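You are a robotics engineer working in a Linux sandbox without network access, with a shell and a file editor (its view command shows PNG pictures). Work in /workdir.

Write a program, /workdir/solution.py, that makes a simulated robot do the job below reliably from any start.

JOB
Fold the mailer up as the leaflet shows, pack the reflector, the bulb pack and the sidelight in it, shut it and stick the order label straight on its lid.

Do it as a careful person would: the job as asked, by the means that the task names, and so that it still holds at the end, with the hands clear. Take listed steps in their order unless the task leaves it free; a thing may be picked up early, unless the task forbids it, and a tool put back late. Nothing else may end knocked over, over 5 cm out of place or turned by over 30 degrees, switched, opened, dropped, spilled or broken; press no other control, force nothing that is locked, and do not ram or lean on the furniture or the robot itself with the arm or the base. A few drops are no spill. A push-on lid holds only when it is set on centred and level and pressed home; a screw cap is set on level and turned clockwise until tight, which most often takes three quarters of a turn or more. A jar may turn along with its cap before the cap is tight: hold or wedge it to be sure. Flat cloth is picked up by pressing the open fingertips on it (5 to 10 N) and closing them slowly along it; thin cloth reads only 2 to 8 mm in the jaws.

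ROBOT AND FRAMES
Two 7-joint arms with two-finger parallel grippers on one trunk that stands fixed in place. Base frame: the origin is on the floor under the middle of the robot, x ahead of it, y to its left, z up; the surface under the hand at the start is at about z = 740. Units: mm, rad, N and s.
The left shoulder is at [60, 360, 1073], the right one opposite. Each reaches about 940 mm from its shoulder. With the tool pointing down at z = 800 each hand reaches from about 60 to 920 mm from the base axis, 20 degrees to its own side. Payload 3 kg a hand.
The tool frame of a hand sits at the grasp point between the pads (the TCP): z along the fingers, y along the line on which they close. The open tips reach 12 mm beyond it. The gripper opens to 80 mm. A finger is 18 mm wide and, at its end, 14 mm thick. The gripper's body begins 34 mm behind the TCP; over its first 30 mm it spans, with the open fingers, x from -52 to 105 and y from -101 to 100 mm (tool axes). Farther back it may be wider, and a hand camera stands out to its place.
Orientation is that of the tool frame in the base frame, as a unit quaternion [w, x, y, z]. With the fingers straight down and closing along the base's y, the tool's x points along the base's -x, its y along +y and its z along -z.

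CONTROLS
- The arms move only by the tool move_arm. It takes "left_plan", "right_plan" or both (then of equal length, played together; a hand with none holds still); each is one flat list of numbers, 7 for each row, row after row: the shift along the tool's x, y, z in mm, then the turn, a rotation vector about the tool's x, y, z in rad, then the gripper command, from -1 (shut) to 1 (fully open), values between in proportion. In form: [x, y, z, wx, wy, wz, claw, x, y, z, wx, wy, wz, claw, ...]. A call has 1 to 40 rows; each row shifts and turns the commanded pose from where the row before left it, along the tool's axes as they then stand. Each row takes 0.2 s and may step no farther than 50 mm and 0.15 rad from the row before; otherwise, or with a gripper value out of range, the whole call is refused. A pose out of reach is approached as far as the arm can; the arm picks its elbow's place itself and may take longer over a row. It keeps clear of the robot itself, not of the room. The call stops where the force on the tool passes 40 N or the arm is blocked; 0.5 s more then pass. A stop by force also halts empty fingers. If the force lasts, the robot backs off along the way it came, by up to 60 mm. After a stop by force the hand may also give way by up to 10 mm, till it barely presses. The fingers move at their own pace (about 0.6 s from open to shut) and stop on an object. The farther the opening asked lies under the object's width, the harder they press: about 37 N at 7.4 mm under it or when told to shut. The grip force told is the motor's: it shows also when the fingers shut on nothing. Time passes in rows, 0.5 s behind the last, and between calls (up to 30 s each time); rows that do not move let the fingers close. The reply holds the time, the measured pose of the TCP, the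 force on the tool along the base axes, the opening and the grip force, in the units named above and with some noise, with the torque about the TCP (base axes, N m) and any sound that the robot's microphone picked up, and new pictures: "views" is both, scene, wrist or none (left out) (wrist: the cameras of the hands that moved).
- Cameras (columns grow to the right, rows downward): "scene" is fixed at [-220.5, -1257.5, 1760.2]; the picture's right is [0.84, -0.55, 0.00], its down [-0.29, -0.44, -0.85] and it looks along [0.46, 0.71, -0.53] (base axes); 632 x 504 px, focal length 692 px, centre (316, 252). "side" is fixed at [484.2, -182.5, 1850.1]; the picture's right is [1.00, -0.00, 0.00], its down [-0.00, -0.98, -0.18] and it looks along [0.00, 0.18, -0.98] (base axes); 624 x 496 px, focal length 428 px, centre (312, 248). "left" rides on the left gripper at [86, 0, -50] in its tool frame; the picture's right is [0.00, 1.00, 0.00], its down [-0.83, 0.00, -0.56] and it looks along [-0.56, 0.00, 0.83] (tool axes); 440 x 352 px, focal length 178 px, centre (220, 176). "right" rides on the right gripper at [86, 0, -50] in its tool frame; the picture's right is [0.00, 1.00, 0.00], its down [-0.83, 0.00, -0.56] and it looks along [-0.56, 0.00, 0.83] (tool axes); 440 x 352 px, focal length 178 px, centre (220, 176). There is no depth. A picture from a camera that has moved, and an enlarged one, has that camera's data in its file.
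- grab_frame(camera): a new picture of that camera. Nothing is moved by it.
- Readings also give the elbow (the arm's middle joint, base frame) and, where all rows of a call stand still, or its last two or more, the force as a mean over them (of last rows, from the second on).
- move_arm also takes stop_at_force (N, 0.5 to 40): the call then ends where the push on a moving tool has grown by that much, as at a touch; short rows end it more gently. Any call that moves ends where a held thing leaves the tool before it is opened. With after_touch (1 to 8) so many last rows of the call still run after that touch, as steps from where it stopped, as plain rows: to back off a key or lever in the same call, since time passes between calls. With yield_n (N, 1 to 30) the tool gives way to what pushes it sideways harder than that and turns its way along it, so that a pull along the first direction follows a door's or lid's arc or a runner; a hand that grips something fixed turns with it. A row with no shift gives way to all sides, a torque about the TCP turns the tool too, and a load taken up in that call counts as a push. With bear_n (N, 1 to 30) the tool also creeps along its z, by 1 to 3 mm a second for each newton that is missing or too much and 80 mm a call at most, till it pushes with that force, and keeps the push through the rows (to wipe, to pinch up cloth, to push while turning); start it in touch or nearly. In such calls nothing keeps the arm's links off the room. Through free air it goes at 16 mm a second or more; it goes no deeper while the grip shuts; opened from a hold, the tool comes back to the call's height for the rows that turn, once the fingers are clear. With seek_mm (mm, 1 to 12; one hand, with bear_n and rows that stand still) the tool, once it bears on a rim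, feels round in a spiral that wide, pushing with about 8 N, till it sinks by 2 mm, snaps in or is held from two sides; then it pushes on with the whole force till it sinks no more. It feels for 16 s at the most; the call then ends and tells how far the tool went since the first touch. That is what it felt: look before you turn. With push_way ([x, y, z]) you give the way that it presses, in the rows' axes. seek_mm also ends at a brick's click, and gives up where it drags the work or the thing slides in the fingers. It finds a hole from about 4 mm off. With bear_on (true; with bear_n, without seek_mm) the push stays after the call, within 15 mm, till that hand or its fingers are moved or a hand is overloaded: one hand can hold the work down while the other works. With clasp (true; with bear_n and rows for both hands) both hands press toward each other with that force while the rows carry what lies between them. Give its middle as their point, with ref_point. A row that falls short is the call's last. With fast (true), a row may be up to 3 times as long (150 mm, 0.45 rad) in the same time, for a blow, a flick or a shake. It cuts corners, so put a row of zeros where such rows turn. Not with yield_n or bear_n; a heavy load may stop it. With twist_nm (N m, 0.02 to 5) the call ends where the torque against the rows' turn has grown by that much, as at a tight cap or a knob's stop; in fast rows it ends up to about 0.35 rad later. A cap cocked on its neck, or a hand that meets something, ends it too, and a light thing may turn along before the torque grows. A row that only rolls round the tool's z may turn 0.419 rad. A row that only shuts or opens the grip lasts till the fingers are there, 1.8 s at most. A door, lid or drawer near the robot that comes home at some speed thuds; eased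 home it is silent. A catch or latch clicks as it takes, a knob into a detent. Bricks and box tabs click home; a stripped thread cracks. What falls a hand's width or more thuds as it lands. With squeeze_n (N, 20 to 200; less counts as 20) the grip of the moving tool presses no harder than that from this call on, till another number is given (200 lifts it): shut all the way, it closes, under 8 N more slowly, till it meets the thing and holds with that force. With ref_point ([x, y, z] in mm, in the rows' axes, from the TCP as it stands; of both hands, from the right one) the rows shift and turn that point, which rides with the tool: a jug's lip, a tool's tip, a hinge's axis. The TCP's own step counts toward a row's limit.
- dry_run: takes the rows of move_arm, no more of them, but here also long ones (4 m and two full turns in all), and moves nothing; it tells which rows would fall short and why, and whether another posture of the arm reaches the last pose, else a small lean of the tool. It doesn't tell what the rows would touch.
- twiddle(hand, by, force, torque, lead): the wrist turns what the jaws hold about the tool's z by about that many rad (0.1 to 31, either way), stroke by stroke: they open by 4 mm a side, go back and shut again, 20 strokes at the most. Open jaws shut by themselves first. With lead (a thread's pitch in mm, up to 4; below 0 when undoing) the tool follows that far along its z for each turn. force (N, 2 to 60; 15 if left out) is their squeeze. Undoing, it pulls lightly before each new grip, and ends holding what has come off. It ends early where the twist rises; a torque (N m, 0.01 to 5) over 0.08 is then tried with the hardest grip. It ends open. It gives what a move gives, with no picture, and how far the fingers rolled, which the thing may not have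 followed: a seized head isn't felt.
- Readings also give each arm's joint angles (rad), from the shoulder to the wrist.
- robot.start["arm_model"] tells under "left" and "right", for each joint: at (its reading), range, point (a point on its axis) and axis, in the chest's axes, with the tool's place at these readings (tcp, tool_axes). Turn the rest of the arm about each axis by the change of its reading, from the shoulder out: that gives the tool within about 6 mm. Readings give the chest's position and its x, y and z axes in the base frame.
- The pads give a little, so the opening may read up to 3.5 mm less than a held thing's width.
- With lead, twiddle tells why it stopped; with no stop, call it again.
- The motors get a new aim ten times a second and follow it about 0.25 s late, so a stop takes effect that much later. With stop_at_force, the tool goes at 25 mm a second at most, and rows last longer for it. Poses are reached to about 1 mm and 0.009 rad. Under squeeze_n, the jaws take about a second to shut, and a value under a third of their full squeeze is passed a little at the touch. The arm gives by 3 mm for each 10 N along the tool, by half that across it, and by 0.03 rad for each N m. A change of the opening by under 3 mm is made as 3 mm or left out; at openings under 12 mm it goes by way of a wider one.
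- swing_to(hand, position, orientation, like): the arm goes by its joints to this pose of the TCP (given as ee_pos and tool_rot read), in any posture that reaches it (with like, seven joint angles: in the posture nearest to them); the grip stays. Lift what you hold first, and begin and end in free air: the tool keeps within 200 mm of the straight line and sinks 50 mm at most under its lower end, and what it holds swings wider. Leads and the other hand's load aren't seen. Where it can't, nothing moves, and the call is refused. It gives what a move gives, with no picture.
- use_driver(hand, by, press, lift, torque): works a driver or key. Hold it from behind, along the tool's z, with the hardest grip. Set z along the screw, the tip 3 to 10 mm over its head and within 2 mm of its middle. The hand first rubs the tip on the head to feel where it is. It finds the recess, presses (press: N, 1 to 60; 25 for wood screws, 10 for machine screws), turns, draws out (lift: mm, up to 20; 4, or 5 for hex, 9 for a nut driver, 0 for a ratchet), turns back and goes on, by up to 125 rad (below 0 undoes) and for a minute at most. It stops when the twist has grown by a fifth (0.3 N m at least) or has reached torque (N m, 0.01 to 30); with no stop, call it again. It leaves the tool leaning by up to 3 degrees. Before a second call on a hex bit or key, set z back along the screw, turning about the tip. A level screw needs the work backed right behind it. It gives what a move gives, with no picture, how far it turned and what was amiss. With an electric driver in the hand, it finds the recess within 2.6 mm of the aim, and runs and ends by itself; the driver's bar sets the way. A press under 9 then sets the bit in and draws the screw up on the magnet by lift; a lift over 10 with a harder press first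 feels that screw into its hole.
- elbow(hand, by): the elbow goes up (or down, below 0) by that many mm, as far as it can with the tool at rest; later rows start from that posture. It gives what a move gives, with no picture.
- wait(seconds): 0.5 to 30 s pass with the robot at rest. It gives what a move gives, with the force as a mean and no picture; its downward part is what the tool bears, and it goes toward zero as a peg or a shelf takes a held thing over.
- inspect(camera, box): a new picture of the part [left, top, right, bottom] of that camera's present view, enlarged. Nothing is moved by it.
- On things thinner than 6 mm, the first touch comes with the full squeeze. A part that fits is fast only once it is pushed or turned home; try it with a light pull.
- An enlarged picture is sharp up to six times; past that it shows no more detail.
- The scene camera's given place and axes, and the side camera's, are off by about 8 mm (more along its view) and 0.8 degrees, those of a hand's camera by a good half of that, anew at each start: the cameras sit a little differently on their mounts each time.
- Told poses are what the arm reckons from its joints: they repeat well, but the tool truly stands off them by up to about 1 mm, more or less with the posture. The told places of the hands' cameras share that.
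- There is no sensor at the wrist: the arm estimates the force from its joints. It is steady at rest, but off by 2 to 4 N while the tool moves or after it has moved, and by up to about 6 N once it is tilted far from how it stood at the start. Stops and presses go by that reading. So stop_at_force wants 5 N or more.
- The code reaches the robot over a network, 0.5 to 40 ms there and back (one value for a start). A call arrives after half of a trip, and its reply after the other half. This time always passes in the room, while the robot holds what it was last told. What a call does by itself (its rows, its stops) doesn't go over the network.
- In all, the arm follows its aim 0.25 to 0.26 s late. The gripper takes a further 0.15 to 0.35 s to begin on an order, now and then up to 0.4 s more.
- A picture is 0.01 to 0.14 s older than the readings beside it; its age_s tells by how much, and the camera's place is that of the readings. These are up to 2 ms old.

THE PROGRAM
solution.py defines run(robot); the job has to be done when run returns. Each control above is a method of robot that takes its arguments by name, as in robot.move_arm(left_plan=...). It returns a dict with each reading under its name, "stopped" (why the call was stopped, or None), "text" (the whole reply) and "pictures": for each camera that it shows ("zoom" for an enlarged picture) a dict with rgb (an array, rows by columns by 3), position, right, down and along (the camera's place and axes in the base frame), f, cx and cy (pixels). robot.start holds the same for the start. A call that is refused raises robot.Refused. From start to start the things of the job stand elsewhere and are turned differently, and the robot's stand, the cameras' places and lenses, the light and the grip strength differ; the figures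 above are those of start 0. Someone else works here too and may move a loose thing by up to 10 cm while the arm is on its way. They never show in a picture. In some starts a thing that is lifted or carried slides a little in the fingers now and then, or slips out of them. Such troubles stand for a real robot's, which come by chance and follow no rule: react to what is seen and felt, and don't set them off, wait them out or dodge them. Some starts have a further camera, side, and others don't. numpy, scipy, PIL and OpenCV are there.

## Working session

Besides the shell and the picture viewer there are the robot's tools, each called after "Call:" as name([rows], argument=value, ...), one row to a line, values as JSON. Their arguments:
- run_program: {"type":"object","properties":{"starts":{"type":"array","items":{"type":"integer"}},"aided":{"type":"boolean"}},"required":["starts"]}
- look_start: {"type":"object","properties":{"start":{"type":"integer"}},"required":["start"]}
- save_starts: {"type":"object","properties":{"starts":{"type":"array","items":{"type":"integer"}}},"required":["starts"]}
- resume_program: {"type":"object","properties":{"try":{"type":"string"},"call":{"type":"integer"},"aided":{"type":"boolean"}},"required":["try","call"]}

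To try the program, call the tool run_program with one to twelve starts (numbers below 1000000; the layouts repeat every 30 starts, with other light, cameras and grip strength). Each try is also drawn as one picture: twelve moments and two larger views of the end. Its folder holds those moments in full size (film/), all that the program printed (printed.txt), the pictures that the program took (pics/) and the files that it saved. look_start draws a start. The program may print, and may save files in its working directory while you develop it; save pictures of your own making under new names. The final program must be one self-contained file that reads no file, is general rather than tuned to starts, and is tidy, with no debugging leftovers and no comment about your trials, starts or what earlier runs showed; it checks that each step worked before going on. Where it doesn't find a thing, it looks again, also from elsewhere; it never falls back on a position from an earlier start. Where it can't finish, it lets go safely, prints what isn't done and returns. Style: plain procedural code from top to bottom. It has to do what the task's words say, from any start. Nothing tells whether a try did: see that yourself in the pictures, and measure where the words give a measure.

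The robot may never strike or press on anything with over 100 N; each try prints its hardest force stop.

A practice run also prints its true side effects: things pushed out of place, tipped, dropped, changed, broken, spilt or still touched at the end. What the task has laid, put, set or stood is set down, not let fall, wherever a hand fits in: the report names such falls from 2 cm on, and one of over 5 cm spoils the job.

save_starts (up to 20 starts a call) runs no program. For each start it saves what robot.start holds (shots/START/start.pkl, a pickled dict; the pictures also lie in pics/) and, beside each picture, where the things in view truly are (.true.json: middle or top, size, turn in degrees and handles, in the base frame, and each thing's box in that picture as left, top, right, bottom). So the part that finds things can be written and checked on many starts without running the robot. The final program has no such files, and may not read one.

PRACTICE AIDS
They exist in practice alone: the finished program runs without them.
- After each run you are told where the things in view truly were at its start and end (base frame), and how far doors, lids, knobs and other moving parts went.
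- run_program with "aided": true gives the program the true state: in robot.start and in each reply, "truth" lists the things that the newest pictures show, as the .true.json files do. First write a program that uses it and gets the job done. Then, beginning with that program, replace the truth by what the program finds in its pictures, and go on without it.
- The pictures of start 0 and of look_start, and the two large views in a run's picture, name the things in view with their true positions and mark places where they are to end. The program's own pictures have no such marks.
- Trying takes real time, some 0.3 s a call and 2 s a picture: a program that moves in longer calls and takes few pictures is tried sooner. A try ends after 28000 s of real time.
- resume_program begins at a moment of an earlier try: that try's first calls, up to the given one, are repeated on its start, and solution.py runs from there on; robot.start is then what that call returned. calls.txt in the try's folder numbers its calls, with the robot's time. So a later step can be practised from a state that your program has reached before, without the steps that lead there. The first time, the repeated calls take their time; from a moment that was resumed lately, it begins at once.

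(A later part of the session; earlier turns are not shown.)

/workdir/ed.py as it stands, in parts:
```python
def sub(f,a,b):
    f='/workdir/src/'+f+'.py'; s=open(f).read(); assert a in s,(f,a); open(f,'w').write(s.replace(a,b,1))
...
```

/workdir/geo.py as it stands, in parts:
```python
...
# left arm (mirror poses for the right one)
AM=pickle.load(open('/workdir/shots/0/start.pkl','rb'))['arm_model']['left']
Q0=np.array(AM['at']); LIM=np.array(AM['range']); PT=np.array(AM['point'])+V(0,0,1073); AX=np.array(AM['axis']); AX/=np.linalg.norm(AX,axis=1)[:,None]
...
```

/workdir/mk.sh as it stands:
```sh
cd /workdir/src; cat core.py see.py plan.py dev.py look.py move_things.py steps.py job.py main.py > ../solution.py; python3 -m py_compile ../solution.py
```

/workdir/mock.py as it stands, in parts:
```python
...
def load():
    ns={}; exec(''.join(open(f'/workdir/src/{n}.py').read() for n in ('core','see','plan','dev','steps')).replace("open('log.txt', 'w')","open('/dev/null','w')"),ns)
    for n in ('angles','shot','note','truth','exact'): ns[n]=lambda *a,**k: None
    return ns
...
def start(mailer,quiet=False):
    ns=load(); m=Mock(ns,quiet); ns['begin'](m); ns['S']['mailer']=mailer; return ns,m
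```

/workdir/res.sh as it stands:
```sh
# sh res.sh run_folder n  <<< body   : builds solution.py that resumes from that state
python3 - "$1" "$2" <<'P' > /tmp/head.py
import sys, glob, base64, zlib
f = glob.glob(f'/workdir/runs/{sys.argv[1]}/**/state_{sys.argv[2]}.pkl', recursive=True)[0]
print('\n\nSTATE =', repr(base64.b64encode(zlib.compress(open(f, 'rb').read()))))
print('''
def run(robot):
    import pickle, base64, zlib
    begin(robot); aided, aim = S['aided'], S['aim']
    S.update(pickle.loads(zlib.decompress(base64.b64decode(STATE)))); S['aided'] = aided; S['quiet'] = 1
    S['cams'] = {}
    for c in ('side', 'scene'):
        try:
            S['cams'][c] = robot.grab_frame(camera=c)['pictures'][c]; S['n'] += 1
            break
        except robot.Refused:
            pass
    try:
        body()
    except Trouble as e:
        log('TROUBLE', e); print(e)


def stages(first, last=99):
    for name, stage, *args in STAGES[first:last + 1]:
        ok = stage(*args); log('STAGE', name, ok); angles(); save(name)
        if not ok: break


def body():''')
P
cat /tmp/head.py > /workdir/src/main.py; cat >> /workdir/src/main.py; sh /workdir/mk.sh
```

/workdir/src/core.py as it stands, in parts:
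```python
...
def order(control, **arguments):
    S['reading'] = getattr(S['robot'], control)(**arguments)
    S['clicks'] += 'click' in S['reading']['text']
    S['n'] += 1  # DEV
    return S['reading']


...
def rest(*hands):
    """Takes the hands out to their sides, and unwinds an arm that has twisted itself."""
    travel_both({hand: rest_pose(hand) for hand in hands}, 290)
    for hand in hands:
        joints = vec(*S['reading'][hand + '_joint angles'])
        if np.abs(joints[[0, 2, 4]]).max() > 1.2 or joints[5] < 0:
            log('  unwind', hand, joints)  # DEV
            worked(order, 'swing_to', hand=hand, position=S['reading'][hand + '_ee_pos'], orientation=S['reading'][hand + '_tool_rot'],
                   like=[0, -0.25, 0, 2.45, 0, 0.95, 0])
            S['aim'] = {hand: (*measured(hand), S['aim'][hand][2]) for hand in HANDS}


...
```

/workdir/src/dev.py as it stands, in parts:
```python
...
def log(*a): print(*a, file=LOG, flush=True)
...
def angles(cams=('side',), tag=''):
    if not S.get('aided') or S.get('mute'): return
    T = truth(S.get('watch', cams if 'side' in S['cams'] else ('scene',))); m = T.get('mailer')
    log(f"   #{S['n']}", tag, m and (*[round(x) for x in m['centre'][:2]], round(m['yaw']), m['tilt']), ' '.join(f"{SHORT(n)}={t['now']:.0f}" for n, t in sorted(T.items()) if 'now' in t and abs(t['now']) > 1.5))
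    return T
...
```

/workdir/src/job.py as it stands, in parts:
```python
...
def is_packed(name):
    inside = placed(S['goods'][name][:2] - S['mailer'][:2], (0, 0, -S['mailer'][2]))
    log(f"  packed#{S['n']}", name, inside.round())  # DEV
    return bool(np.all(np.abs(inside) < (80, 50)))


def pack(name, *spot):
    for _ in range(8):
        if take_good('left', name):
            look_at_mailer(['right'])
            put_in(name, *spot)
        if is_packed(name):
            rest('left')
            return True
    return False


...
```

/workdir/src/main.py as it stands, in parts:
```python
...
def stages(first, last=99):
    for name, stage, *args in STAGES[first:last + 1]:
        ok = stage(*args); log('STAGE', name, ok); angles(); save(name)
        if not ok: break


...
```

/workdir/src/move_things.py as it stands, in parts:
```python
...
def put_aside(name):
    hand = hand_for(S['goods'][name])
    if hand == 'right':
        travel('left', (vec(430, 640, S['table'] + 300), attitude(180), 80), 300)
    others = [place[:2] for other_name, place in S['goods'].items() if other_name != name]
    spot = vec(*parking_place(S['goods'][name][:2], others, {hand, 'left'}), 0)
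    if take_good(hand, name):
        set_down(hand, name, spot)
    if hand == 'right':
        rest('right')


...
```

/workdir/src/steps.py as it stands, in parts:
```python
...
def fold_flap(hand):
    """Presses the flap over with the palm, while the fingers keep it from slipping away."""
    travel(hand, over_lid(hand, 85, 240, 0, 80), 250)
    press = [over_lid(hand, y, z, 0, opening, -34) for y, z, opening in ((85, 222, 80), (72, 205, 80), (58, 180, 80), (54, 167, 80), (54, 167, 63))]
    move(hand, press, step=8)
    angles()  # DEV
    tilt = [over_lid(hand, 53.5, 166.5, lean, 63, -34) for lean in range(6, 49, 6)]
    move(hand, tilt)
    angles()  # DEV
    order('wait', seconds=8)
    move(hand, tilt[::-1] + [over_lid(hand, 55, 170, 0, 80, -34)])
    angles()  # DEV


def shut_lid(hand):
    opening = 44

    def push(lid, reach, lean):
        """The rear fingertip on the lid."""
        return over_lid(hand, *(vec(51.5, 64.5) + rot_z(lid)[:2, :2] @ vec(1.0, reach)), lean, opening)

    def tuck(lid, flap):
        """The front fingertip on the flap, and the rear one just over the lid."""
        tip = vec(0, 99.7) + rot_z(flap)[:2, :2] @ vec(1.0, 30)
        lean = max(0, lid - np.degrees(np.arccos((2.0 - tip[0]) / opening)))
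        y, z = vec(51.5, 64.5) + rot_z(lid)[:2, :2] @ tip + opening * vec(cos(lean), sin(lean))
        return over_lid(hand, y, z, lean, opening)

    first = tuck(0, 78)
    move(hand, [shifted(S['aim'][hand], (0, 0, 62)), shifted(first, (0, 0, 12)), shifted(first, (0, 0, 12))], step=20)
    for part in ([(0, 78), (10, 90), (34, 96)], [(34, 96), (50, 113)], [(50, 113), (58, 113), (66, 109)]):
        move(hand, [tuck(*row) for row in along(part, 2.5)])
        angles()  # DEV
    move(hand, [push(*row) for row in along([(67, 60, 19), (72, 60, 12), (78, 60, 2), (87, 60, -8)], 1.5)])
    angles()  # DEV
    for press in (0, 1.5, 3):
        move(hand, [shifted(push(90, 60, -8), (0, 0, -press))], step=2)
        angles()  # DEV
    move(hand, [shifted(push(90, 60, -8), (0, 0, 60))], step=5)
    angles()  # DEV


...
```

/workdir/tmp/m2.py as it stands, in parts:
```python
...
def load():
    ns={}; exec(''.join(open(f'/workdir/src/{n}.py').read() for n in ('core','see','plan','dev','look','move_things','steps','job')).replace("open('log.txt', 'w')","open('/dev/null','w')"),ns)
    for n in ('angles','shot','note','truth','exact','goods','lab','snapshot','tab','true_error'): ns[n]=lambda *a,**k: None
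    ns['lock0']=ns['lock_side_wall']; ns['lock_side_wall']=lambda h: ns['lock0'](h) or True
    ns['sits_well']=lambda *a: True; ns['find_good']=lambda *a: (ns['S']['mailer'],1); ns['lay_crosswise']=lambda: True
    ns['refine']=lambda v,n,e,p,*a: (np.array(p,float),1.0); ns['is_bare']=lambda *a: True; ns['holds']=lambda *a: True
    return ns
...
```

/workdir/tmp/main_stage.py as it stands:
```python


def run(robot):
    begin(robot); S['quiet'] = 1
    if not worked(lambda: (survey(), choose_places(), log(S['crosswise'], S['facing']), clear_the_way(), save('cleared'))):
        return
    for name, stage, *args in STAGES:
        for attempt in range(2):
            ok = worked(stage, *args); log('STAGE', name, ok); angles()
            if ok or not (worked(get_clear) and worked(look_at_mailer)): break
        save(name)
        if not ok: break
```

```bash
cd /workdir && cat ed.py && python3 - <<'E'
from ed import *
sub('steps', "for lean in range(6, 49, 6)]", "for lean in range(6, 31, 6)]")
sub('steps', "first = tuck(0, 78)", "first = tuck(0, 70)")
sub('steps', "[(0, 78), (10, 90), (34, 96)]", "[(0, 70), (10, 88), (34, 96)]")
sub('core', "np.abs(joints[[0, 2, 4]]).max() > 1.2", "np.abs(joints[[0, 2, 4]]).max() > 0.5")
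sub('move_things', """    if hand == 'right':
        rest('right')
""", "    rest(hand)\n")
sub('job', """        if is_packed(name):
            rest('left')
            return True""", """        rest('left')
        if is_packed(name):
            return True""")
import pickle
s=pickle.load(open('shots/0/start.pkl','rb'))
for j in s['arm_model']['left']['joints'] if 'joints' in s['arm_model']['left'] else [s['arm_model']['left']]: print(j)
E
sh res.sh 075_start6 369 <<'E'
    stages(11, 12)
    order('wait', seconds=30); angles()
E
```

```text
def sub(f,a,b):
    f='/workdir/src/'+f+'.py'; s=open(f).read(); assert a in s,(f,a); open(f,'w').write(s.replace(a,b,1))
def fn(f,name,new):
    import re
    f='/workdir/src/'+f+'.py'; s=open(f).read(); m=re.search(r'^def '+name+r'\(.*?(?=^\S|\Z)',s.replace('\ndef '+name,'\ndef '+name),re.S|re.M) if 0 else None
    i=s.index('\ndef '+name+'(')+1; j=re.search(r'\n\n\n\S|\Z',s[i:]).start()+i
    open(f,'w').write(s[:i]+new.strip('\n')+(s[j:] or '\n'))
{'at': [0.12985, 0.17157, 0.08709, 2.0738, -0.01868, 0.89692, 0.22637], 'range': [[-2.86234, 2.86234], [-1.72788, 1.72788], [-2.86234, 2.86234], [0.10472, 3.03687], [-2.86234, 2.86234], [-0.57596, 3.12414], [-3.64774, 2.07694]], 'point': [[60.0, 360.0, 0.0], [60.0, 360.0, 0.0], [113.5, 353.0, 311.4], [192.9, 335.4, 297.3], [535.7, 257.6, 122.1], [535.7, 257.6, 122.1], [621.4, 237.8, 15.1]], 'axis': [[0.0, 0.0, -1.0], [0.1295, 0.9916, 0.0], [-0.1694, 0.0221, -0.9853], [0.214, 0.9767, -0.0149], [-0.7612, 0.1763, 0.6241], [0.2254, 0.9743, -0.0002], [0.0, 0.0002, 1.0]], 'slides': [False, False, False, False, False, False, False], 'tcp': [621.4, 237.7, -84.9], 'tool_axes': [[-1.0, 0.001, 0.0], [0.001, 1.0, -0.0002], [0.0, -0.0002, -1.0]]}
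```

Call:
resume_program(try="075_start6", call=369, aided=true)

```text
start 6: the program ran to its end; ended at 873 s after 82 calls; force stops 0; side effects: none; picture: runs/079_start6/film.png
truly, at the start (base frame, mm): mailer middle [423.0, -80.0, 741.0], turned -105.0 degrees; reflector middle [368.0, 369.0, 748.0], turned 151.0 degrees; mailer inside top [427.0, -81.0, 743.0], turned -105.0 degrees; bulb pack middle [605.0, 141.0, 748.0], turned -56.0 degrees; sidelight middle [350.0, 199.0, 748.0], turned 51.0 degrees; order label middle [562.0, -411.0, 816.0], turned -88.0 degrees; mailer right back ear middle [474.0, -204.0, 741.0], turned to 0.0 degrees (shut 90.0, open 0.0); mailer right lid wing middle [556.0, -218.0, 741.0], turned to 0.0 degrees (shut 90.0, open 0.0); mailer right wall top middle [383.0, -229.0, 741.0], turned to -0.0 degrees (shut 90.0, open 0.0); mailer right outer wall middle [392.0, -196.0, 741.0], turned to -0.0 degrees (shut 90.0, open 0.0); mailer right inner wall middle [375.0, -262.0, 741.0], turned to -0.0 degrees (shut 90.0, open 0.0); mailer back wall middle [503.0, -101.0, 741.0], turned to -0.0 degrees (shut 90.0, open 0.0); mailer left inner wall middle [471.0, 103.0, 741.0], turned to -0.0 degrees (shut 90.0, open 0.0); mailer lid middle [582.0, -122.0, 741.0], turned to -0.0 degrees (shut 90.0, open 0.0); label feeder middle [616.0, -409.0, 777.0], turned -88.0 degrees; mailer left wall top middle [463.0, 70.0, 741.0], turned to -0.0 degrees (shut 90.0, open 0.0)
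truly, at the end (base frame, mm): order label middle [502.0, 21.0, 804.0], turned -87.0 degrees; label feeder middle [616.0, -408.0, 777.0], turned -88.0 degrees; mailer right wall top middle [502.0, -43.0, 804.0], turned to 93.7 degrees (shut 90.0, open 0.0); mailer left wall top middle [498.0, 127.0, 804.0], turned to 94.8 degrees (shut 90.0, open 0.0); mailer right outer wall middle [503.0, -47.0, 773.0], turned to 89.6 degrees (shut 90.0, open 0.0); mailer left outer wall middle [498.0, 130.0, 773.0], turned to 89.6 degrees (shut 90.0, open 0.0); mailer right lid wing middle [504.0, -35.0, 779.0], turned to 89.2 degrees (shut 90.0, open 0.0); mailer right inner wall middle [502.0, -40.0, 773.0], turned to 85.6 degrees (shut 90.0, open 0.0); mailer left lid wing middle [500.0, 118.0, 779.0], turned to 92.6 degrees (shut 90.0, open 0.0); mailer left inner wall middle [498.0, 123.0, 773.0], turned to 84.5 degrees (shut 90.0, open 0.0); mailer lid middle [501.0, 42.0, 802.0], turned to 91.4 degrees (shut 90.0, open 0.0); mailer front wall middle [448.0, 40.0, 773.0], turned to 89.3 degrees (shut 90.0, open 0.0); mailer back wall middle [551.0, 43.0, 773.0], turned to 91.0 degrees (shut 90.0, open 0.0)
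truly, parts that move: mailer right back ear turns from 90 (shut) to 0 (open) degrees: 0 at the start, 0 to 0 on the way, 0 at the end; mailer right lid wing turns from 90 (shut) to 0 (open) degrees: 0 at the start, 0 to 89.2 on the way, 89.2 at the end; mailer right wall top turns from 90 (shut) to 0 (open) degrees: -0 at the start, -0 to 94.1 on the way, 93.7 at the end; mailer right outer wall turns from 90 (shut) to 0 (open) degrees: -0 at the start, -0 to 89.6 on the way, 89.6 at the end; mailer right inner wall turns from 90 (shut) to 0 (open) degrees: -0 at the start, -0 to 85.6 on the way, 85.6 at the end; mailer back wall turns from 90 (shut) to 0 (open) degrees: -0 at the start, -0 to 91.2 on the way, 91 at the end; mailer left inner wall turns from 90 (shut) to 0 (open) degrees: -0 at the start, -0 to 84.5 on the way, 84.5 at the end; mailer lid turns from 90 (shut) to 0 (open) degrees: -0 at the start, -1.4 to 91.5 on the way, 91.4 at the end
```

```bash
cd /workdir && grep -v "drift\|lab#" runs/079_start6/log.txt | cut -c1-150
```

```text
#373 t735 l p -83 -10 73 e -0.6 0.1 -1.0 F -2 1 6 w44 
#374 t736 l p -83 -10 73 e -1.2 -0.4 -3.3 F -2 1 11 w44 
#375 t736 l p -83 -10 73 e -1.1 -0.3 -4.1 F -1 1 14 w44 
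   #378  (500, 42, -88, 0) bw=89 fw=90 liw=84 llw=93 low=90 lwt=95 l=2 rlw=89 rwt=94 tf=86
   #380  (500, 42, -88, 0) bw=89 fw=90 liw=84 llw=93 low=90 lwt=95 l=2 rlw=89 rwt=94 tf=119
   #383  (500, 42, -88, 0) bw=90 fw=90 liw=84 llw=93 low=90 lwt=95 l=3 rlw=89 rwt=94 tf=82
#385 t762 r p 11 -6 130 e 0.5 0.5 -1.8 F -1 2 6 w44 
   #386  (500, 42, -88, 0) bw=91 fw=90 llw=93 low=90 lwt=95 l=27 riw=86 rlw=89 rwt=94 tf=100
   #388  (500, 42, -88, 0) bw=91 fw=90 liw=84 llw=93 low=90 lwt=95 l=45 rlw=89 rwt=94 tf=114
   #390  (500, 42, -88, 0) bw=91 fw=90 llw=93 low=90 lwt=95 l=62 riw=86 rlw=89 rwt=94 tf=112
#391 t769 l p -83 -9 73 e -1.1 -0.6 -4.3 F -2 -0 3 w44 stopped in row 6 (right hand): the held thing left the tool; the commanded 
#391 t769 r p 12 -28 80 e -0.1 0.2 -1.3 F -1 3 2 w44 stopped in row 6 (right hand): the held thing left the tool; the commanded 
#392 t771 l p -83 -10 73 e -1.0 -0.4 -4.0 F -2 -1 14 w44 
   #393  (500, 42, -88, 0) bw=91 fw=89 llw=93 low=90 lwt=95 l=86 riw=86 rlw=89 rwt=94 tf=94
   #395  (500, 42, -88, 0) fw=89 liw=84 llw=93 low=90 lwt=95 l=91 riw=86 rlw=89 rwt=94 tf=88
#396 t773 r p 11 -30 69 e 0.5 -0.4 -1.8 F -1 0 7 w44 
   #397  (500, 42, -88, 0) fw=89 liw=84 llw=93 low=90 lwt=95 l=92 riw=86 rlw=89 rwt=94 tf=88
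#398 t774 r p 11 -30 68 e 0.5 -0.6 -2.9 F -1 -0 9 w44 
   #399  (500, 42, -88, 0) fw=89 liw=84 llw=93 low=90 lwt=95 l=92 riw=86 rlw=89 rwt=94 tf=88
   #401  (500, 42, -88, 0) bw=91 fw=89 llw=93 low=90 lwt=95 l=92 riw=86 rlw=89 rwt=94 tf=88
  look#405 [500.4  41.8 -88.3] moved [-0.7 -0.1 -0.1] 0.99 None
  bare (-76, 76) (-30, -10, 10) (85, 91) 1 1.0
STAGE shutting True
   #407  None bw=91 fw=89 liw=84 llw=93 low=90 lwt=95 l=92 riw=86 rlw=89 row=90 rwt=94 tf=88
SAVE shutting n=407 {'folded': {'front wall', 'lid', 'back wall', 'left wall', 'right wall'}, 'mailer': [500.41, 41.82, -88.29]}
  label#410 [ 562.6 -411.1  -87.7] [-0.4 -0.   0.3] 1.0
#413 t796 r p 475 30 80 e 1.3 -0.4 -1.7 F -5 -2 3 w0 
  held label [-1.2  0.  -0.1] 0.9
#433 t820 r p 82 -17 100 e -0.3 -0.5 0.5 F -4 0 -4 w13 
#436 t822 r p 299 -24 144 e -0.2 0.0 0.3 F -4 -2 -4 w13 
  look#446 [500.2  41.8 -88.4] moved [-0.2 -0.  -0.1] 0.98 None
  unwind right [-0.58 -0.38  0.7   2.49  0.29  0.96 -0.09]
  label fit [ 0.6 -0.5  0.9] 0.66
STAGE the label True
   #449  None bw=91 fw=89 liw=84 llw=93 low=90 lwt=95 l=91 riw=86 rlw=89 row=90 rwt=94
SAVE the label n=449 {'folded': {'front wall', 'lid', 'back wall', 'left wall', 'right wall'}, 'mailer': [500.24, 41.78, -88.37]}
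   #451  None bw=91 fw=89 liw=84 llw=93 low=90 lwt=95 l=91 riw=86 rlw=89 row=90 rwt=94
```

```bash
cd /workdir && cp tmp/main_stage.py src/main.py && sh mk.sh && cat > tmp/verdict.sh <<'E'
# last stage and end state of each start of the latest run
k=$(ls /workdir/runs | tail -1 | cut -d_ -f1)
for d in /workdir/runs/${k}_start*; do echo "== $(basename $d) $(grep STAGE $d/log.txt | tail -1) | $(grep 'label fit' $d/log.txt | tail -1)"; grep -E "TROUBLE|False|stopped|reach|thud|search${1:+|$1}" $d/log.txt | grep -v "left the tool" | sed 's/stopped in row/STOP/; s/the force on the tool passed its limit/force/; s/; the commanded p.*//; s/out of reach, approached as far as the arm can/OOR/; s/array//g; s/np.float64//g' | cut -c1-${W:-160}; done
E
```

```text
(no output)
```

Call:
run_program(starts=[1,2,7,8,10,11], aided=true)

```text
start 1: the program ran to its end; ended at 836 s after 446 calls; force stops 3, the hardest at 40 N; side effects: none; picture: runs/080_start1/film.png
truly, at the start (base frame, mm): mailer middle [425.0, -123.0, 741.0], turned -122.0 degrees; reflector middle [487.0, 207.0, 748.0], turned 76.0 degrees; mailer inside top [428.0, -125.0, 743.0], turned -122.0 degrees; bulb pack middle [380.0, 181.0, 748.0], turned 72.0 degrees; sidelight middle [638.0, 94.0, 748.0], turned 61.0 degrees; order label middle [385.0, -580.0, 816.0], turned -52.0 degrees; mailer right lid wing middle [510.0, -295.0, 741.0], turned to 0.0 degrees (shut 90.0, open 0.0); mailer right back ear middle [436.0, -257.0, 741.0], turned to 0.0 degrees (shut 90.0, open 0.0); mailer right wall top middle [342.0, -253.0, 741.0], turned to -0.0 degrees (shut 90.0, open 0.0); mailer right outer wall middle [361.0, -224.0, 741.0], turned to -0.0 degrees (shut 90.0, open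 0.0); mailer right inner wall middle [324.0, -282.0, 741.0], turned to -0.0 degrees (shut 90.0, open 0.0); mailer lid middle [564.0, -211.0, 741.0], turned to -0.0 degrees (shut 90.0, open 0.0); mailer back wall middle [495.0, -167.0, 741.0], turned to -0.0 degrees (shut 90.0, open 0.0); mailer tuck flap middle [629.0, -252.0, 741.0], turned to -0.0 degrees (shut 90.0, open 0.0); label feeder middle [427.0, -547.0, 777.0], turned -52.0 degrees; mailer right front ear middle [298.0, -170.0, 741.0], turned to -0.0 degrees (shut 90.0, open 0.0)
truly, at the end (base frame, mm): order label middle [502.0, -11.0, 804.0], turned -90.0 degrees; label feeder middle [427.0, -547.0, 777.0], turned -52.0 degrees; mailer right wall top middle [501.0, -76.0, 804.0], turned to 94.5 degrees (shut 90.0, open 0.0); mailer left wall top middle [501.0, 94.0, 804.0], turned to 93.3 degrees (shut 90.0, open 0.0); mailer right outer wall middle [501.0, -80.0, 773.0], turned to 89.6 degrees (shut 90.0, open 0.0); mailer left outer wall middle [501.0, 97.0, 773.0], turned to 89.6 degrees (shut 90.0, open 0.0); mailer right lid wing middle [502.0, -68.0, 779.0], turned to 90.5 degrees (shut 90.0, open 0.0); mailer right inner wall middle [501.0, -72.0, 773.0], turned to 84.8 degrees (shut 90.0, open 0.0); mailer left inner wall middle [501.0, 90.0, 773.0], turned to 86.0 degrees (shut 90.0, open 0.0); mailer left lid wing middle [503.0, 84.0, 779.0], turned to 95.6 degrees (shut 90.0, open 0.0); mailer lid middle [501.0, 9.0, 802.0], turned to 91.5 degrees (shut 90.0, open 0.0); mailer front wall middle [449.0, 9.0, 773.0], turned to 89.4 degrees (shut 90.0, open 0.0); mailer back wall middle [552.0, 9.0, 773.0], turned to 91.0 degrees (shut 90.0, open 0.0)
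truly, parts that move: mailer right lid wing turns from 90 (shut) to 0 (open) degrees: 0 at the start, -0.3 to 152.7 on the way, 90.5 at the end; mailer right back ear turns from 90 (shut) to 0 (open) degrees: 0 at the start, -1.2 to 138.6 on the way, 89.5 at the end; mailer right wall top turns from 90 (shut) to 0 (open) degrees: -0 at the start, -0 to 98.4 on the way, 94.5 at the end; mailer right outer wall turns from 90 (shut) to 0 (open) degrees: -0 at the start, -0 to 90.4 on the way, 89.6 at the end; mailer right inner wall turns from 90 (shut) to 0 (open) degrees: -0 at the start, -0 to 116.3 on the way, 84.8 at the end; mailer lid turns from 90 (shut) to 0 (open) degrees: -0 at the start, -0 to 91.5 on the way, 91.5 at the end; mailer back wall turns from 90 (shut) to 0 (open) degrees: -0 at the start, -0 to 135.3 on the way, 91 at the end; mailer tuck flap turns from 90 (shut) to 0 (open) degrees: -0 at the start, -0.1 to 112.8 on the way, 88.1 at the end

start 2: the program ran to its end; ended at 859 s after 460 calls; force stops 1, the hardest at 40 N; side effects: none; picture: runs/080_start2/film.png
truly, at the start (base frame, mm): mailer middle [535.0, -46.0, 741.0], turned 162.0 degrees; reflector middle [494.0, 191.0, 748.0], turned 9.0 degrees; mailer inside top [534.0, -50.0, 743.0], turned 162.0 degrees; bulb pack middle [643.0, 165.0, 748.0], turned 16.0 degrees; sidelight middle [467.0, 394.0, 748.0], turned -1.0 degrees; order label middle [614.0, -418.0, 816.0], turned -87.0 degrees; mailer left lid wing middle [579.0, -233.0, 741.0], turned to 0.0 degrees (shut 90.0, open 0.0); mailer lid middle [484.0, -203.0, 741.0], turned to -0.0 degrees (shut 90.0, open 0.0); mailer tuck flap middle [460.0, -276.0, 741.0], turned to -0.0 degrees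 (shut 90.0, open 0.0); mailer left back ear middle [612.0, -157.0, 741.0], turned to 0.0 degrees (shut 90.0, open 0.0); label feeder middle [668.0, -416.0, 777.0], turned -87.0 degrees; mailer back wall middle [509.0, -125.0, 741.0], turned to -0.0 degrees (shut 90.0, open 0.0); mailer right lid wing middle [389.0, -172.0, 741.0], turned to 0.0 degrees (shut 90.0, open 0.0); mailer left outer wall middle [649.0, -83.0, 741.0], turned to -0.0 degrees (shut 90.0, open 0.0); mailer left wall top middle [682.0, -94.0, 741.0], turned to -0.0 degrees (shut 90.0, open 0.0); mailer left inner wall middle [714.0, -104.0, 741.0], turned to -0.0 degrees (shut 90.0, open 0.0)
truly, at the end (base frame, mm): order label middle [500.0, 11.0, 804.0], turned -88.0 degrees; label feeder middle [668.0, -415.0, 777.0], turned -87.0 degrees; mailer right wall top middle [498.0, -52.0, 805.0], turned to 88.7 degrees (shut 90.0, open 0.0); mailer left wall top middle [497.0, 119.0, 804.0], turned to 94.8 degrees (shut 90.0, open 0.0); mailer left outer wall middle [497.0, 122.0, 773.0], turned to 89.6 degrees (shut 90.0, open 0.0); mailer right outer wall middle [498.0, -55.0, 773.0], turned to 89.6 degrees (shut 90.0, open 0.0); mailer right lid wing middle [500.0, -44.0, 779.0], turned to 89.1 degrees (shut 90.0, open 0.0); mailer right inner wall middle [498.0, -48.0, 774.0], turned to 90.7 degrees (shut 90.0, open 0.0); mailer left lid wing middle [499.0, 110.0, 779.0], turned to 92.5 degrees (shut 90.0, open 0.0); mailer left inner wall middle [497.0, 115.0, 773.0], turned to 84.5 degrees (shut 90.0, open 0.0); mailer lid middle [498.0, 34.0, 802.0], turned to 91.5 degrees (shut 90.0, open 0.0); mailer front wall middle [446.0, 33.0, 773.0], turned to 89.4 degrees (shut 90.0, open 0.0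); mailer back wall middle [549.0, 34.0, 773.0], turned to 91.0 degrees (shut 90.0, open 0.0)
truly, parts that move: mailer left lid wing turns from 90 (shut) to 0 (open) degrees: 0 at the start, -0.2 to 156.5 on the way, 92.5 at the end; mailer lid turns from 90 (shut) to 0 (open) degrees: -0 at the start, -2 to 91.5 on the way, 91.5 at the end; mailer tuck flap turns from 90 (shut) to 0 (open) degrees: -0 at the start, -0 to 118.6 on the way, 88.1 at the end; mailer left back ear turns from 90 (shut) to 0 (open) degrees: 0 at the start, -4.7 to 138.4 on the way, 89.5 at the end; mailer back wall turns from 90 (shut) to 0 (open) degrees: -0 at the start, -0 to 137.9 on the way, 91 at the end; mailer right lid wing turns from 90 (shut) to 0 (open) degrees: 0 at the start, -0.3 to 150.1 on the way, 89.1 at the end; mailer left outer wall turns from 90 (shut) to 0 (open) degrees: -0 at the start, -0 to 90.5 on the way, 89.6 at the end; mailer left wall top turns from 90 (shut) to 0 (open) degrees: -0 at the start, -0.3 to 97.8 on the way, 94.8 at the end

start 7: the program ran to its end; ended at 859 s after 468 calls; force stops 1, the hardest at 40 N; side effects: none; picture: runs/080_start7/film.png
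truly, at the start (base frame, mm): mailer middle [556.0, -207.0, 741.0], turned 131.0 degrees; reflector middle [318.0, 174.0, 748.0], turned 85.0 degrees; mailer inside top [553.0, -210.0, 743.0], turned 131.0 degrees; bulb pack middle [328.0, 13.0, 748.0], turned -46.0 degrees; sidelight middle [500.0, 117.0, 748.0], turned -110.0 degrees; order label middle [422.0, -600.0, 816.0], turned -77.0 degrees; mailer right inner wall middle [432.0, -65.0, 741.0], turned to -0.0 degrees (shut 90.0, open 0.0); mailer right front ear middle [547.0, -72.0, 741.0], turned to -0.0 degrees (shut 90.0, open 0.0); mailer right wall top middle [454.0, -90.0, 741.0], turned to -0.0 degrees (shut 90.0, open 0.0); mailer right outer wall middle [477.0, -117.0, 741.0], turned to -0.0 degrees (shut 90.0, open 0.0); mailer left lid wing middle [498.0, -391.0, 741.0], turned to 0.0 degrees (shut 90.0, open 0.0); mailer left back ear middle [565.0, -342.0, 741.0], turned to 0.0 degrees (shut 90.0, open 0.0); mailer lid middle [432.0, -315.0, 741.0], turned to -0.0 degrees (shut 90.0, open 0.0); mailer back wall middle [493.0, -262.0, 741.0], turned to -0.0 degrees (shut 90.0, open 0.0); mailer tuck flap middle [373.0, -366.0, 741.0], turned to -0.0 degrees (shut 90.0, open 0.0); mailer left outer wall middle [635.0, -298.0, 741.0], turned to -0.0 degrees (shut 90.0, open 0.0)
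truly, at the end (base frame, mm): order label middle [506.0, -16.0, 804.0], turned -89.0 degrees; mailer right wall top middle [503.0, -80.0, 804.0], turned to 93.3 degrees (shut 90.0, open 0.0); mailer left wall top middle [504.0, 90.0, 805.0], turned to 89.4 degrees (shut 90.0, open 0.0); mailer right outer wall middle [503.0, -84.0, 773.0], turned to 89.6 degrees (shut 90.0, open 0.0); label feeder middle [474.0, -588.0, 777.0], turned -77.0 degrees; mailer left outer wall middle [504.0, 94.0, 773.0], turned to 89.6 degrees (shut 90.0, open 0.0); mailer right inner wall middle [503.0, -76.0, 773.0], turned to 86.1 degrees (shut 90.0, open 0.0); mailer right lid wing middle [505.0, -69.0, 780.0], turned to 96.9 degrees (shut 90.0, open 0.0); mailer left inner wall middle [504.0, 86.0, 774.0], turned to 90.0 degrees (shut 90.0, open 0.0); mailer left lid wing middle [506.0, 80.0, 780.0], turned to 94.5 degrees (shut 90.0, open 0.0); mailer lid middle [504.0, 5.0, 802.0], turned to 91.5 degrees (shut 90.0, open 0.0); mailer front wall middle [452.0, 5.0, 773.0], turned to 89.6 degrees (shut 90.0, open 0.0); mailer back wall middle [555.0, 5.0, 773.0], turned to 90.8 degrees (shut 90.0, open 0.0)
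truly, parts that move: mailer right inner wall turns from 90 (shut) to 0 (open) degrees: -0 at the start, -0 to 113.9 on the way, 86.1 at the end; mailer right front ear turns from 90 (shut) to 0 (open) degrees: -0 at the start, -25.2 to 154.4 on the way, 89.4 at the end; mailer right wall top turns from 90 (shut) to 0 (open) degrees: -0 at the start, -0 to 98.3 on the way, 93.3 at the end; mailer right outer wall turns from 90 (shut) to 0 (open) degrees: -0 at the start, -0 to 90.4 on the way, 89.6 at the end; mailer left lid wing turns from 90 (shut) to 0 (open) degrees: 0 at the start, 0 to 163.1 on the way, 94.5 at the end; mailer left back ear turns from 90 (shut) to 0 (open) degrees: 0 at the start, -6.7 to 137.9 on the way, 89.5 at the end; mailer lid turns from 90 (shut) to 0 (open) degrees: -0 at the start, -0 to 91.5 on the way, 91.5 at the end; mailer back wall turns from 90 (shut) to 0 (open) degrees: -0 at the start, -0 to 139.5 on the way, 90.8 at the end

start 8: the program ran to its end; ended at 830 s after 448 calls; force stops 0; side effects: none; picture: runs/080_start8/film.png
truly, at the start (base frame, mm): mailer middle [462.0, -143.0, 741.0], turned -53.0 degrees; reflector middle [416.0, 139.0, 748.0], turned -143.0 degrees; mailer inside top [465.0, -140.0, 743.0], turned -53.0 degrees; bulb pack middle [541.0, 307.0, 748.0], turned 119.0 degrees; sidelight middle [646.0, 122.0, 748.0], turned -149.0 degrees; order label middle [429.0, -435.0, 816.0], turned -97.0 degrees; mailer left lid wing middle [533.0, 36.0, 741.0], turned to 0.0 degrees (shut 90.0, open 0.0); mailer right inner wall middle [576.0, -293.0, 741.0], turned to -0.0 degrees (shut 90.0, open 0.0); mailer tuck flap middle [655.0, 3.0, 741.0], turned to -0.0 degrees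 (shut 90.0, open 0.0); mailer right wall top middle [555.0, -266.0, 741.0], turned to -0.0 degrees (shut 90.0, open 0.0); mailer left back ear middle [462.0, -8.0, 741.0], turned to 0.0 degrees (shut 90.0, open 0.0); mailer right outer wall middle [534.0, -239.0, 741.0], turned to -0.0 degrees (shut 90.0, open 0.0); mailer right back ear middle [592.0, -179.0, 741.0], turned to 0.0 degrees (shut 90.0, open 0.0); mailer lid middle [593.0, -44.0, 741.0], turned to -0.0 degrees (shut 90.0, open 0.0); mailer right front ear middle [462.0, -278.0, 741.0], turned to -0.0 degrees (shut 90.0, open 0.0); mailer right lid wing middle [653.0, -124.0, 741.0], turned to 0.0 degrees (shut 90.0, open 0.0)
truly, at the end (base frame, mm): order label middle [502.0, -5.0, 804.0], turned -86.0 degrees; label feeder middle [483.0, -441.0, 777.0], turned -97.0 degrees; mailer right wall top middle [502.0, -70.0, 804.0], turned to 93.1 degrees (shut 90.0, open 0.0); mailer left wall top middle [497.0, 101.0, 804.0], turned to 91.6 degrees (shut 90.0, open 0.0); mailer right outer wall middle [502.0, -73.0, 773.0], turned to 89.6 degrees (shut 90.0, open 0.0); mailer left outer wall middle [497.0, 104.0, 773.0], turned to 89.6 degrees (shut 90.0, open 0.0); mailer right lid wing middle [503.0, -62.0, 779.0], turned to 89.0 degrees (shut 90.0, open 0.0); mailer right inner wall middle [501.0, -66.0, 773.0], turned to 86.2 degrees (shut 90.0, open 0.0); mailer left lid wing middle [499.0, 92.0, 780.0], turned to 92.3 degrees (shut 90.0, open 0.0); mailer left inner wall middle [497.0, 97.0, 774.0], turned to 87.7 degrees (shut 90.0, open 0.0); mailer lid middle [500.0, 16.0, 803.0], turned to 91.5 degrees (shut 90.0, open 0.0); mailer front wall middle [448.0, 14.0, 773.0], turned to 89.6 degrees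 (shut 90.0, open 0.0); mailer back wall middle [550.0, 17.0, 773.0], turned to 90.8 degrees (shut 90.0, open 0.0)
truly, parts that move: mailer left lid wing turns from 90 (shut) to 0 (open) degrees: 0 at the start, 0 to 160.1 on the way, 92.3 at the end; mailer right inner wall turns from 90 (shut) to 0 (open) degrees: -0 at the start, -0 to 110.3 on the way, 86.2 at the end; mailer tuck flap turns from 90 (shut) to 0 (open) degrees: -0 at the start, -0 to 111.5 on the way, 88.1 at the end; mailer right wall top turns from 90 (shut) to 0 (open) degrees: -0 at the start, -0 to 98.3 on the way, 93.1 at the end; mailer left back ear turns from 90 (shut) to 0 (open) degrees: 0 at the start, -4.9 to 138.6 on the way, 89.5 at the end; mailer right outer wall turns from 90 (shut) to 0 (open) degrees: -0 at the start, -0 to 90.4 on the way, 89.6 at the end; mailer right back ear turns from 90 (shut) to 0 (open) degrees: 0 at the start, -4.9 to 138.6 on the way, 89.4 at the end; mailer lid turns from 90 (shut) to 0 (open) degrees: -0 at the start, -0 to 91.5 on the way, 91.5 at the end

start 10: the program ran to its end; ended at 828 s after 442 calls; force stops 0; side effects: none; picture: runs/080_start10/film.png
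truly, at the start (base frame, mm): mailer middle [499.0, -79.0, 741.0], turned 115.0 degrees; reflector middle [481.0, 268.0, 748.0], turned 170.0 degrees; mailer inside top [496.0, -81.0, 743.0], turned 115.0 degrees; bulb pack middle [581.0, 217.0, 748.0], turned 112.0 degrees; sidelight middle [326.0, 194.0, 748.0], turned 75.0 degrees; order label middle [470.0, -412.0, 816.0], turned -118.0 degrees; mailer left wall top middle [565.0, -219.0, 741.0], turned to -0.0 degrees (shut 90.0, open 0.0); mailer left outer wall middle [550.0, -188.0, 741.0], turned to -0.0 degrees (shut 90.0, open 0.0); mailer left inner wall middle [579.0, -250.0, 741.0], turned to -0.0 degrees (shut 90.0, open 0.0); mailer left back ear middle [471.0, -211.0, 741.0], turned to 0.0 degrees (shut 90.0, open 0.0); mailer left front ear middle [619.0, -142.0, 741.0], turned to -0.0 degrees (shut 90.0, open 0.0); mailer left lid wing middle [393.0, -239.0, 741.0], turned to 0.0 degrees (shut 90.0, open 0.0); mailer back wall middle [424.0, -114.0, 741.0], turned to -0.0 degrees (shut 90.0, open 0.0); label feeder middle [518.0, -437.0, 777.0], turned -118.0 degrees; mailer front wall middle [574.0, -44.0, 741.0], turned to 0.0 degrees (shut 90.0, open 0.0); mailer lid middle [350.0, -149.0, 741.0], turned to -0.0 degrees (shut 90.0, open 0.0)
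truly, at the end (base frame, mm): order label middle [503.0, 19.0, 804.0], turned -88.0 degrees; label feeder middle [518.0, -437.0, 777.0], turned -118.0 degrees; mailer left wall top middle [499.0, 125.0, 804.0], turned to 94.8 degrees (shut 90.0, open 0.0); mailer right wall top middle [503.0, -45.0, 804.0], turned to 93.4 degrees (shut 90.0, open 0.0); mailer left outer wall middle [499.0, 129.0, 773.0], turned to 89.6 degrees (shut 90.0, open 0.0); mailer right outer wall middle [503.0, -48.0, 773.0], turned to 89.6 degrees (shut 90.0, open 0.0); mailer right lid wing middle [504.0, -37.0, 779.0], turned to 89.4 degrees (shut 90.0, open 0.0); mailer left lid wing middle [501.0, 116.0, 780.0], turned to 92.9 degrees (shut 90.0, open 0.0); mailer left inner wall middle [499.0, 122.0, 773.0], turned to 84.5 degrees (shut 90.0, open 0.0); mailer right inner wall middle [503.0, -41.0, 773.0], turned to 85.9 degrees (shut 90.0, open 0.0); mailer lid middle [502.0, 40.0, 803.0], turned to 91.5 degrees (shut 90.0, open 0.0); mailer front wall middle [449.0, 39.0, 773.0], turned to 89.6 degrees (shut 90.0, open 0.0); mailer back wall middle [552.0, 41.0, 773.0], turned to 90.7 degrees (shut 90.0, open 0.0)
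truly, parts that move: mailer left wall top turns from 90 (shut) to 0 (open) degrees: -0 at the start, -0.4 to 97.8 on the way, 94.8 at the end; mailer left outer wall turns from 90 (shut) to 0 (open) degrees: -0 at the start, -5.2 to 90.5 on the way, 89.6 at the end; mailer left inner wall turns from 90 (shut) to 0 (open) degrees: -0 at the start, -0 to 119.6 on the way, 84.5 at the end; mailer left back ear turns from 90 (shut) to 0 (open) degrees: 0 at the start, -5.3 to 138.9 on the way, 89.5 at the end; mailer left front ear turns from 90 (shut) to 0 (open) degrees: -0 at the start, -22.1 to 156.6 on the way, 89.4 at the end; mailer left lid wing turns from 90 (shut) to 0 (open) degrees: 0 at the start, 0 to 159 on the way, 92.9 at the end; mailer back wall turns from 90 (shut) to 0 (open) degrees: -0 at the start, -0 to 138.3 on the way, 90.7 at the end; mailer front wall turns from 90 (shut) to 0 (open) degrees: 0 at the start, 0 to 144.4 on the way, 89.6 at the end

start 11: the program ran to its end; ended at 838 s after 446 calls; force stops 1, the hardest at 40 N; side effects: none; picture: runs/080_start11/film.png
truly, at the start (base frame, mm): mailer middle [488.0, -59.0, 741.0], turned 74.0 degrees; reflector middle [361.0, 186.0, 748.0], turned 77.0 degrees; mailer inside top [485.0, -58.0, 743.0], turned 74.0 degrees; bulb pack middle [634.0, 265.0, 748.0], turned -27.0 degrees; sidelight middle [492.0, 321.0, 748.0], turned -120.0 degrees; order label middle [534.0, -407.0, 816.0], turned -114.0 degrees; mailer left front ear middle [537.0, -185.0, 741.0], turned to -0.0 degrees (shut 90.0, open 0.0); label feeder middle [583.0, -429.0, 777.0], turned -114.0 degrees; mailer left wall top middle [445.0, -208.0, 741.0], turned to -0.0 degrees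 (shut 90.0, open 0.0); mailer left outer wall middle [455.0, -174.0, 741.0], turned to -0.0 degrees (shut 90.0, open 0.0); mailer left inner wall middle [436.0, -240.0, 741.0], turned to -0.0 degrees (shut 90.0, open 0.0); mailer front wall middle [568.0, -82.0, 741.0], turned to 0.0 degrees (shut 90.0, open 0.0); mailer right inner wall middle [541.0, 122.0, 741.0], turned to -0.0 degrees (shut 90.0, open 0.0); mailer right wall top middle [531.0, 90.0, 741.0], turned to -0.0 degrees (shut 90.0, open 0.0); mailer left back ear middle [380.0, -140.0, 741.0], turned to 0.0 degrees (shut 90.0, open 0.0); mailer right outer wall middle [522.0, 56.0, 741.0], turned to -0.0 degrees (shut 90.0, open 0.0)
truly, at the end (base frame, mm): order label middle [492.0, 25.0, 804.0], turned -87.0 degrees; label feeder middle [583.0, -429.0, 777.0], turned -114.0 degrees; mailer right wall top middle [494.0, -39.0, 805.0], turned to 88.9 degrees (shut 90.0, open 0.0); mailer left wall top middle [488.0, 131.0, 804.0], turned to 94.1 degrees (shut 90.0, open 0.0); mailer right outer wall middle [494.0, -43.0, 773.0], turned to 89.6 degrees (shut 90.0, open 0.0); mailer left outer wall middle [488.0, 134.0, 773.0], turned to 89.6 degrees (shut 90.0, open 0.0); mailer right lid wing middle [495.0, -31.0, 779.0], turned to 90.6 degrees (shut 90.0, open 0.0); mailer right inner wall middle [494.0, -35.0, 774.0], turned to 90.4 degrees (shut 90.0, open 0.0); mailer left lid wing middle [490.0, 122.0, 779.0], turned to 92.7 degrees (shut 90.0, open 0.0); mailer left inner wall middle [488.0, 127.0, 773.0], turned to 85.2 degrees (shut 90.0, open 0.0); mailer lid middle [491.0, 46.0, 802.0], turned to 91.5 degrees (shut 90.0, open 0.0); mailer front wall middle [439.0, 44.0, 773.0], turned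 to 89.5 degrees (shut 90.0, open 0.0); mailer back wall middle [542.0, 48.0, 773.0], turned to 90.9 degrees (shut 90.0, open 0.0)
truly, parts that move: mailer left front ear turns from 90 (shut) to 0 (open) degrees: -0 at the start, -19.7 to 154.4 on the way, 89.4 at the end; mailer left wall top turns from 90 (shut) to 0 (open) degrees: -0 at the start, -0.4 to 97.7 on the way, 94.1 at the end; mailer left outer wall turns from 90 (shut) to 0 (open) degrees: -0 at the start, -0 to 90.5 on the way, 89.6 at the end; mailer left inner wall turns from 90 (shut) to 0 (open) degrees: -0 at the start, -0 to 111.2 on the way, 85.2 at the end; mailer front wall turns from 90 (shut) to 0 (open) degrees: 0 at the start, 0 to 143.6 on the way, 89.5 at the end; mailer right inner wall turns from 90 (shut) to 0 (open) degrees: -0 at the start, -0 to 112.8 on the way, 90.4 at the end; mailer right wall top turns from 90 (shut) to 0 (open) degrees: -0 at the start, -0 to 98.2 on the way, 88.9 at the end; mailer left back ear turns from 90 (shut) to 0 (open) degrees: 0 at the start, -7.5 to 138.1 on the way, 89.5 at the end
```

```bash
cd /workdir; sh tmp/verdict.sh
```

```text
== 080_start1 STAGE the label True |   label fit [ 0.2  0.  -0. ] 0.69
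#50 t85 l p -152 77 -0 e 0.5 0.5 -1.1 F -1 0 2 w0 STOP 4 (right hand): force at 40
#50 t85 r p 152 78 1 e -0.0 -0.1 -2.1 F 1 0 2 w10 STOP 4 (right hand): force at 40
#51 t86 l p -152 78 -0 e 0.5 0.4 -1.1 F -1 0 2 w0 STOP 3 (right hand): force at 40
#51 t86 r p 152 78 1 e 0.0 0.2 -2.0 F 0 -1 1 w0 STOP 3 (right hand): force at 40
#77 t134 l p 24 20 9 e 0.9 -0.1 -5.2 F 1 1 1 w50 STOP 4 (right hand): force at 40
#77 t134 r p -49 -174 1 e -0.8 0.4 -1.9 F -1 -0 -0 w80 STOP 4 (right hand): force at 40
  search reflector [504.  48.   0.] 0.9410319
  search bulb pack [500. -36.   0.] 0.516129
  search sidelight [504.  12. -10.] 0.84313715
== 080_start10 STAGE the label True |   label fit [ 0.6 -1.1  1.2] 0.77
#205 t459 l p -87 -5 33 e -0.8 -0.9 -6.2 F 1 0 4 w18 q 1.4 0.6 -0.7 2.4 0.3 0.3 0.4  left hand OOR: row 1 (row 1: the arm can't take that pose from this posture
#246 t532 r p 86 -5 32 e 2.1 -1.4 -5.0 F -1 -1 -1 w18 q 1.4 0.7 -0.7 2.2 0.3 0.5 0.6  right hand OOR: row 1 (row 1: the arm can't take that pose from this postu
  search reflector [500.  80.   0.] 0.86732185
  search bulb pack [500.  -8.   0.] 0.61290324
  search sidelight [500.  40.  10.] 0.745098
== 080_start11 STAGE the label True |   label fit [-0.4 -0.7  0.4] 0.64
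#49 t81 l p 151 79 0 e 1.1 -0.6 -1.5 F -0 0 0 w0 STOP 4 (left hand): force at 40 
#49 t81 r p -151 78 1 e -0.7 -0.4 -1.7 F -0 0 -0 w0 STOP 4 (left hand): force at 40 
  search reflector [492.  92.   0.] 0.92137593
  search bulb pack [496.   4.   0.] 0.6359447
  search sidelight [496.  52. -10.] 0.71241826
== 080_start2 STAGE the label True |   label fit [ 0.4 -3.   2. ] 0.74
#69 t110 l p 25 290 0 e 0.5 -0.5 -1.7 F 0 -2 1 w10 STOP 4 (left hand): force at 40 
#69 t110 r p 26 -134 1 e -0.4 -0.1 -1.7 F -1 2 -2 w0 STOP 4 (left hand): force at 40 
  search reflector [500.  76.   0.] 0.96560186
  search bulb pack [500. -12.   0.] 0.54838705
  search sidelight [500.  40. -10.] 0.79084957
== 080_start7 STAGE the label True |   label fit [ 1.8 -1.4  1.7] 0.61
  search sidelight [572. 240. -20.] 0.8360655
#86 t151 l p 26 20 9 e -0.6 -0.6 -6.1 F -1 1 4 w50 STOP 5 (right hand): force at 40
#86 t151 r p -49 -174 1 e -1.3 0.6 -1.7 F -1 -2 0 w80 STOP 5 (right hand): force at 40
  search reflector [400. 392.   0.] 0.85749376
  search reflector [504.  52.   0.] 0.9017198
  search bulb pack [504. -36.   0.] 0.59907836
  search sidelight [504.  16. -10.] 0.77777773
== 080_start8 STAGE the label True |   label fit [ 0.1 -0.6  2.6] 0.65
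  search sidelight [584. 200.  30.] 0.8327759
  search reflector [500.  56.   0.] 0.85257983
  search bulb pack [500. -28.   0.] 0.49769586
  search sidelight [500.  20. -10.] 0.7777777
```

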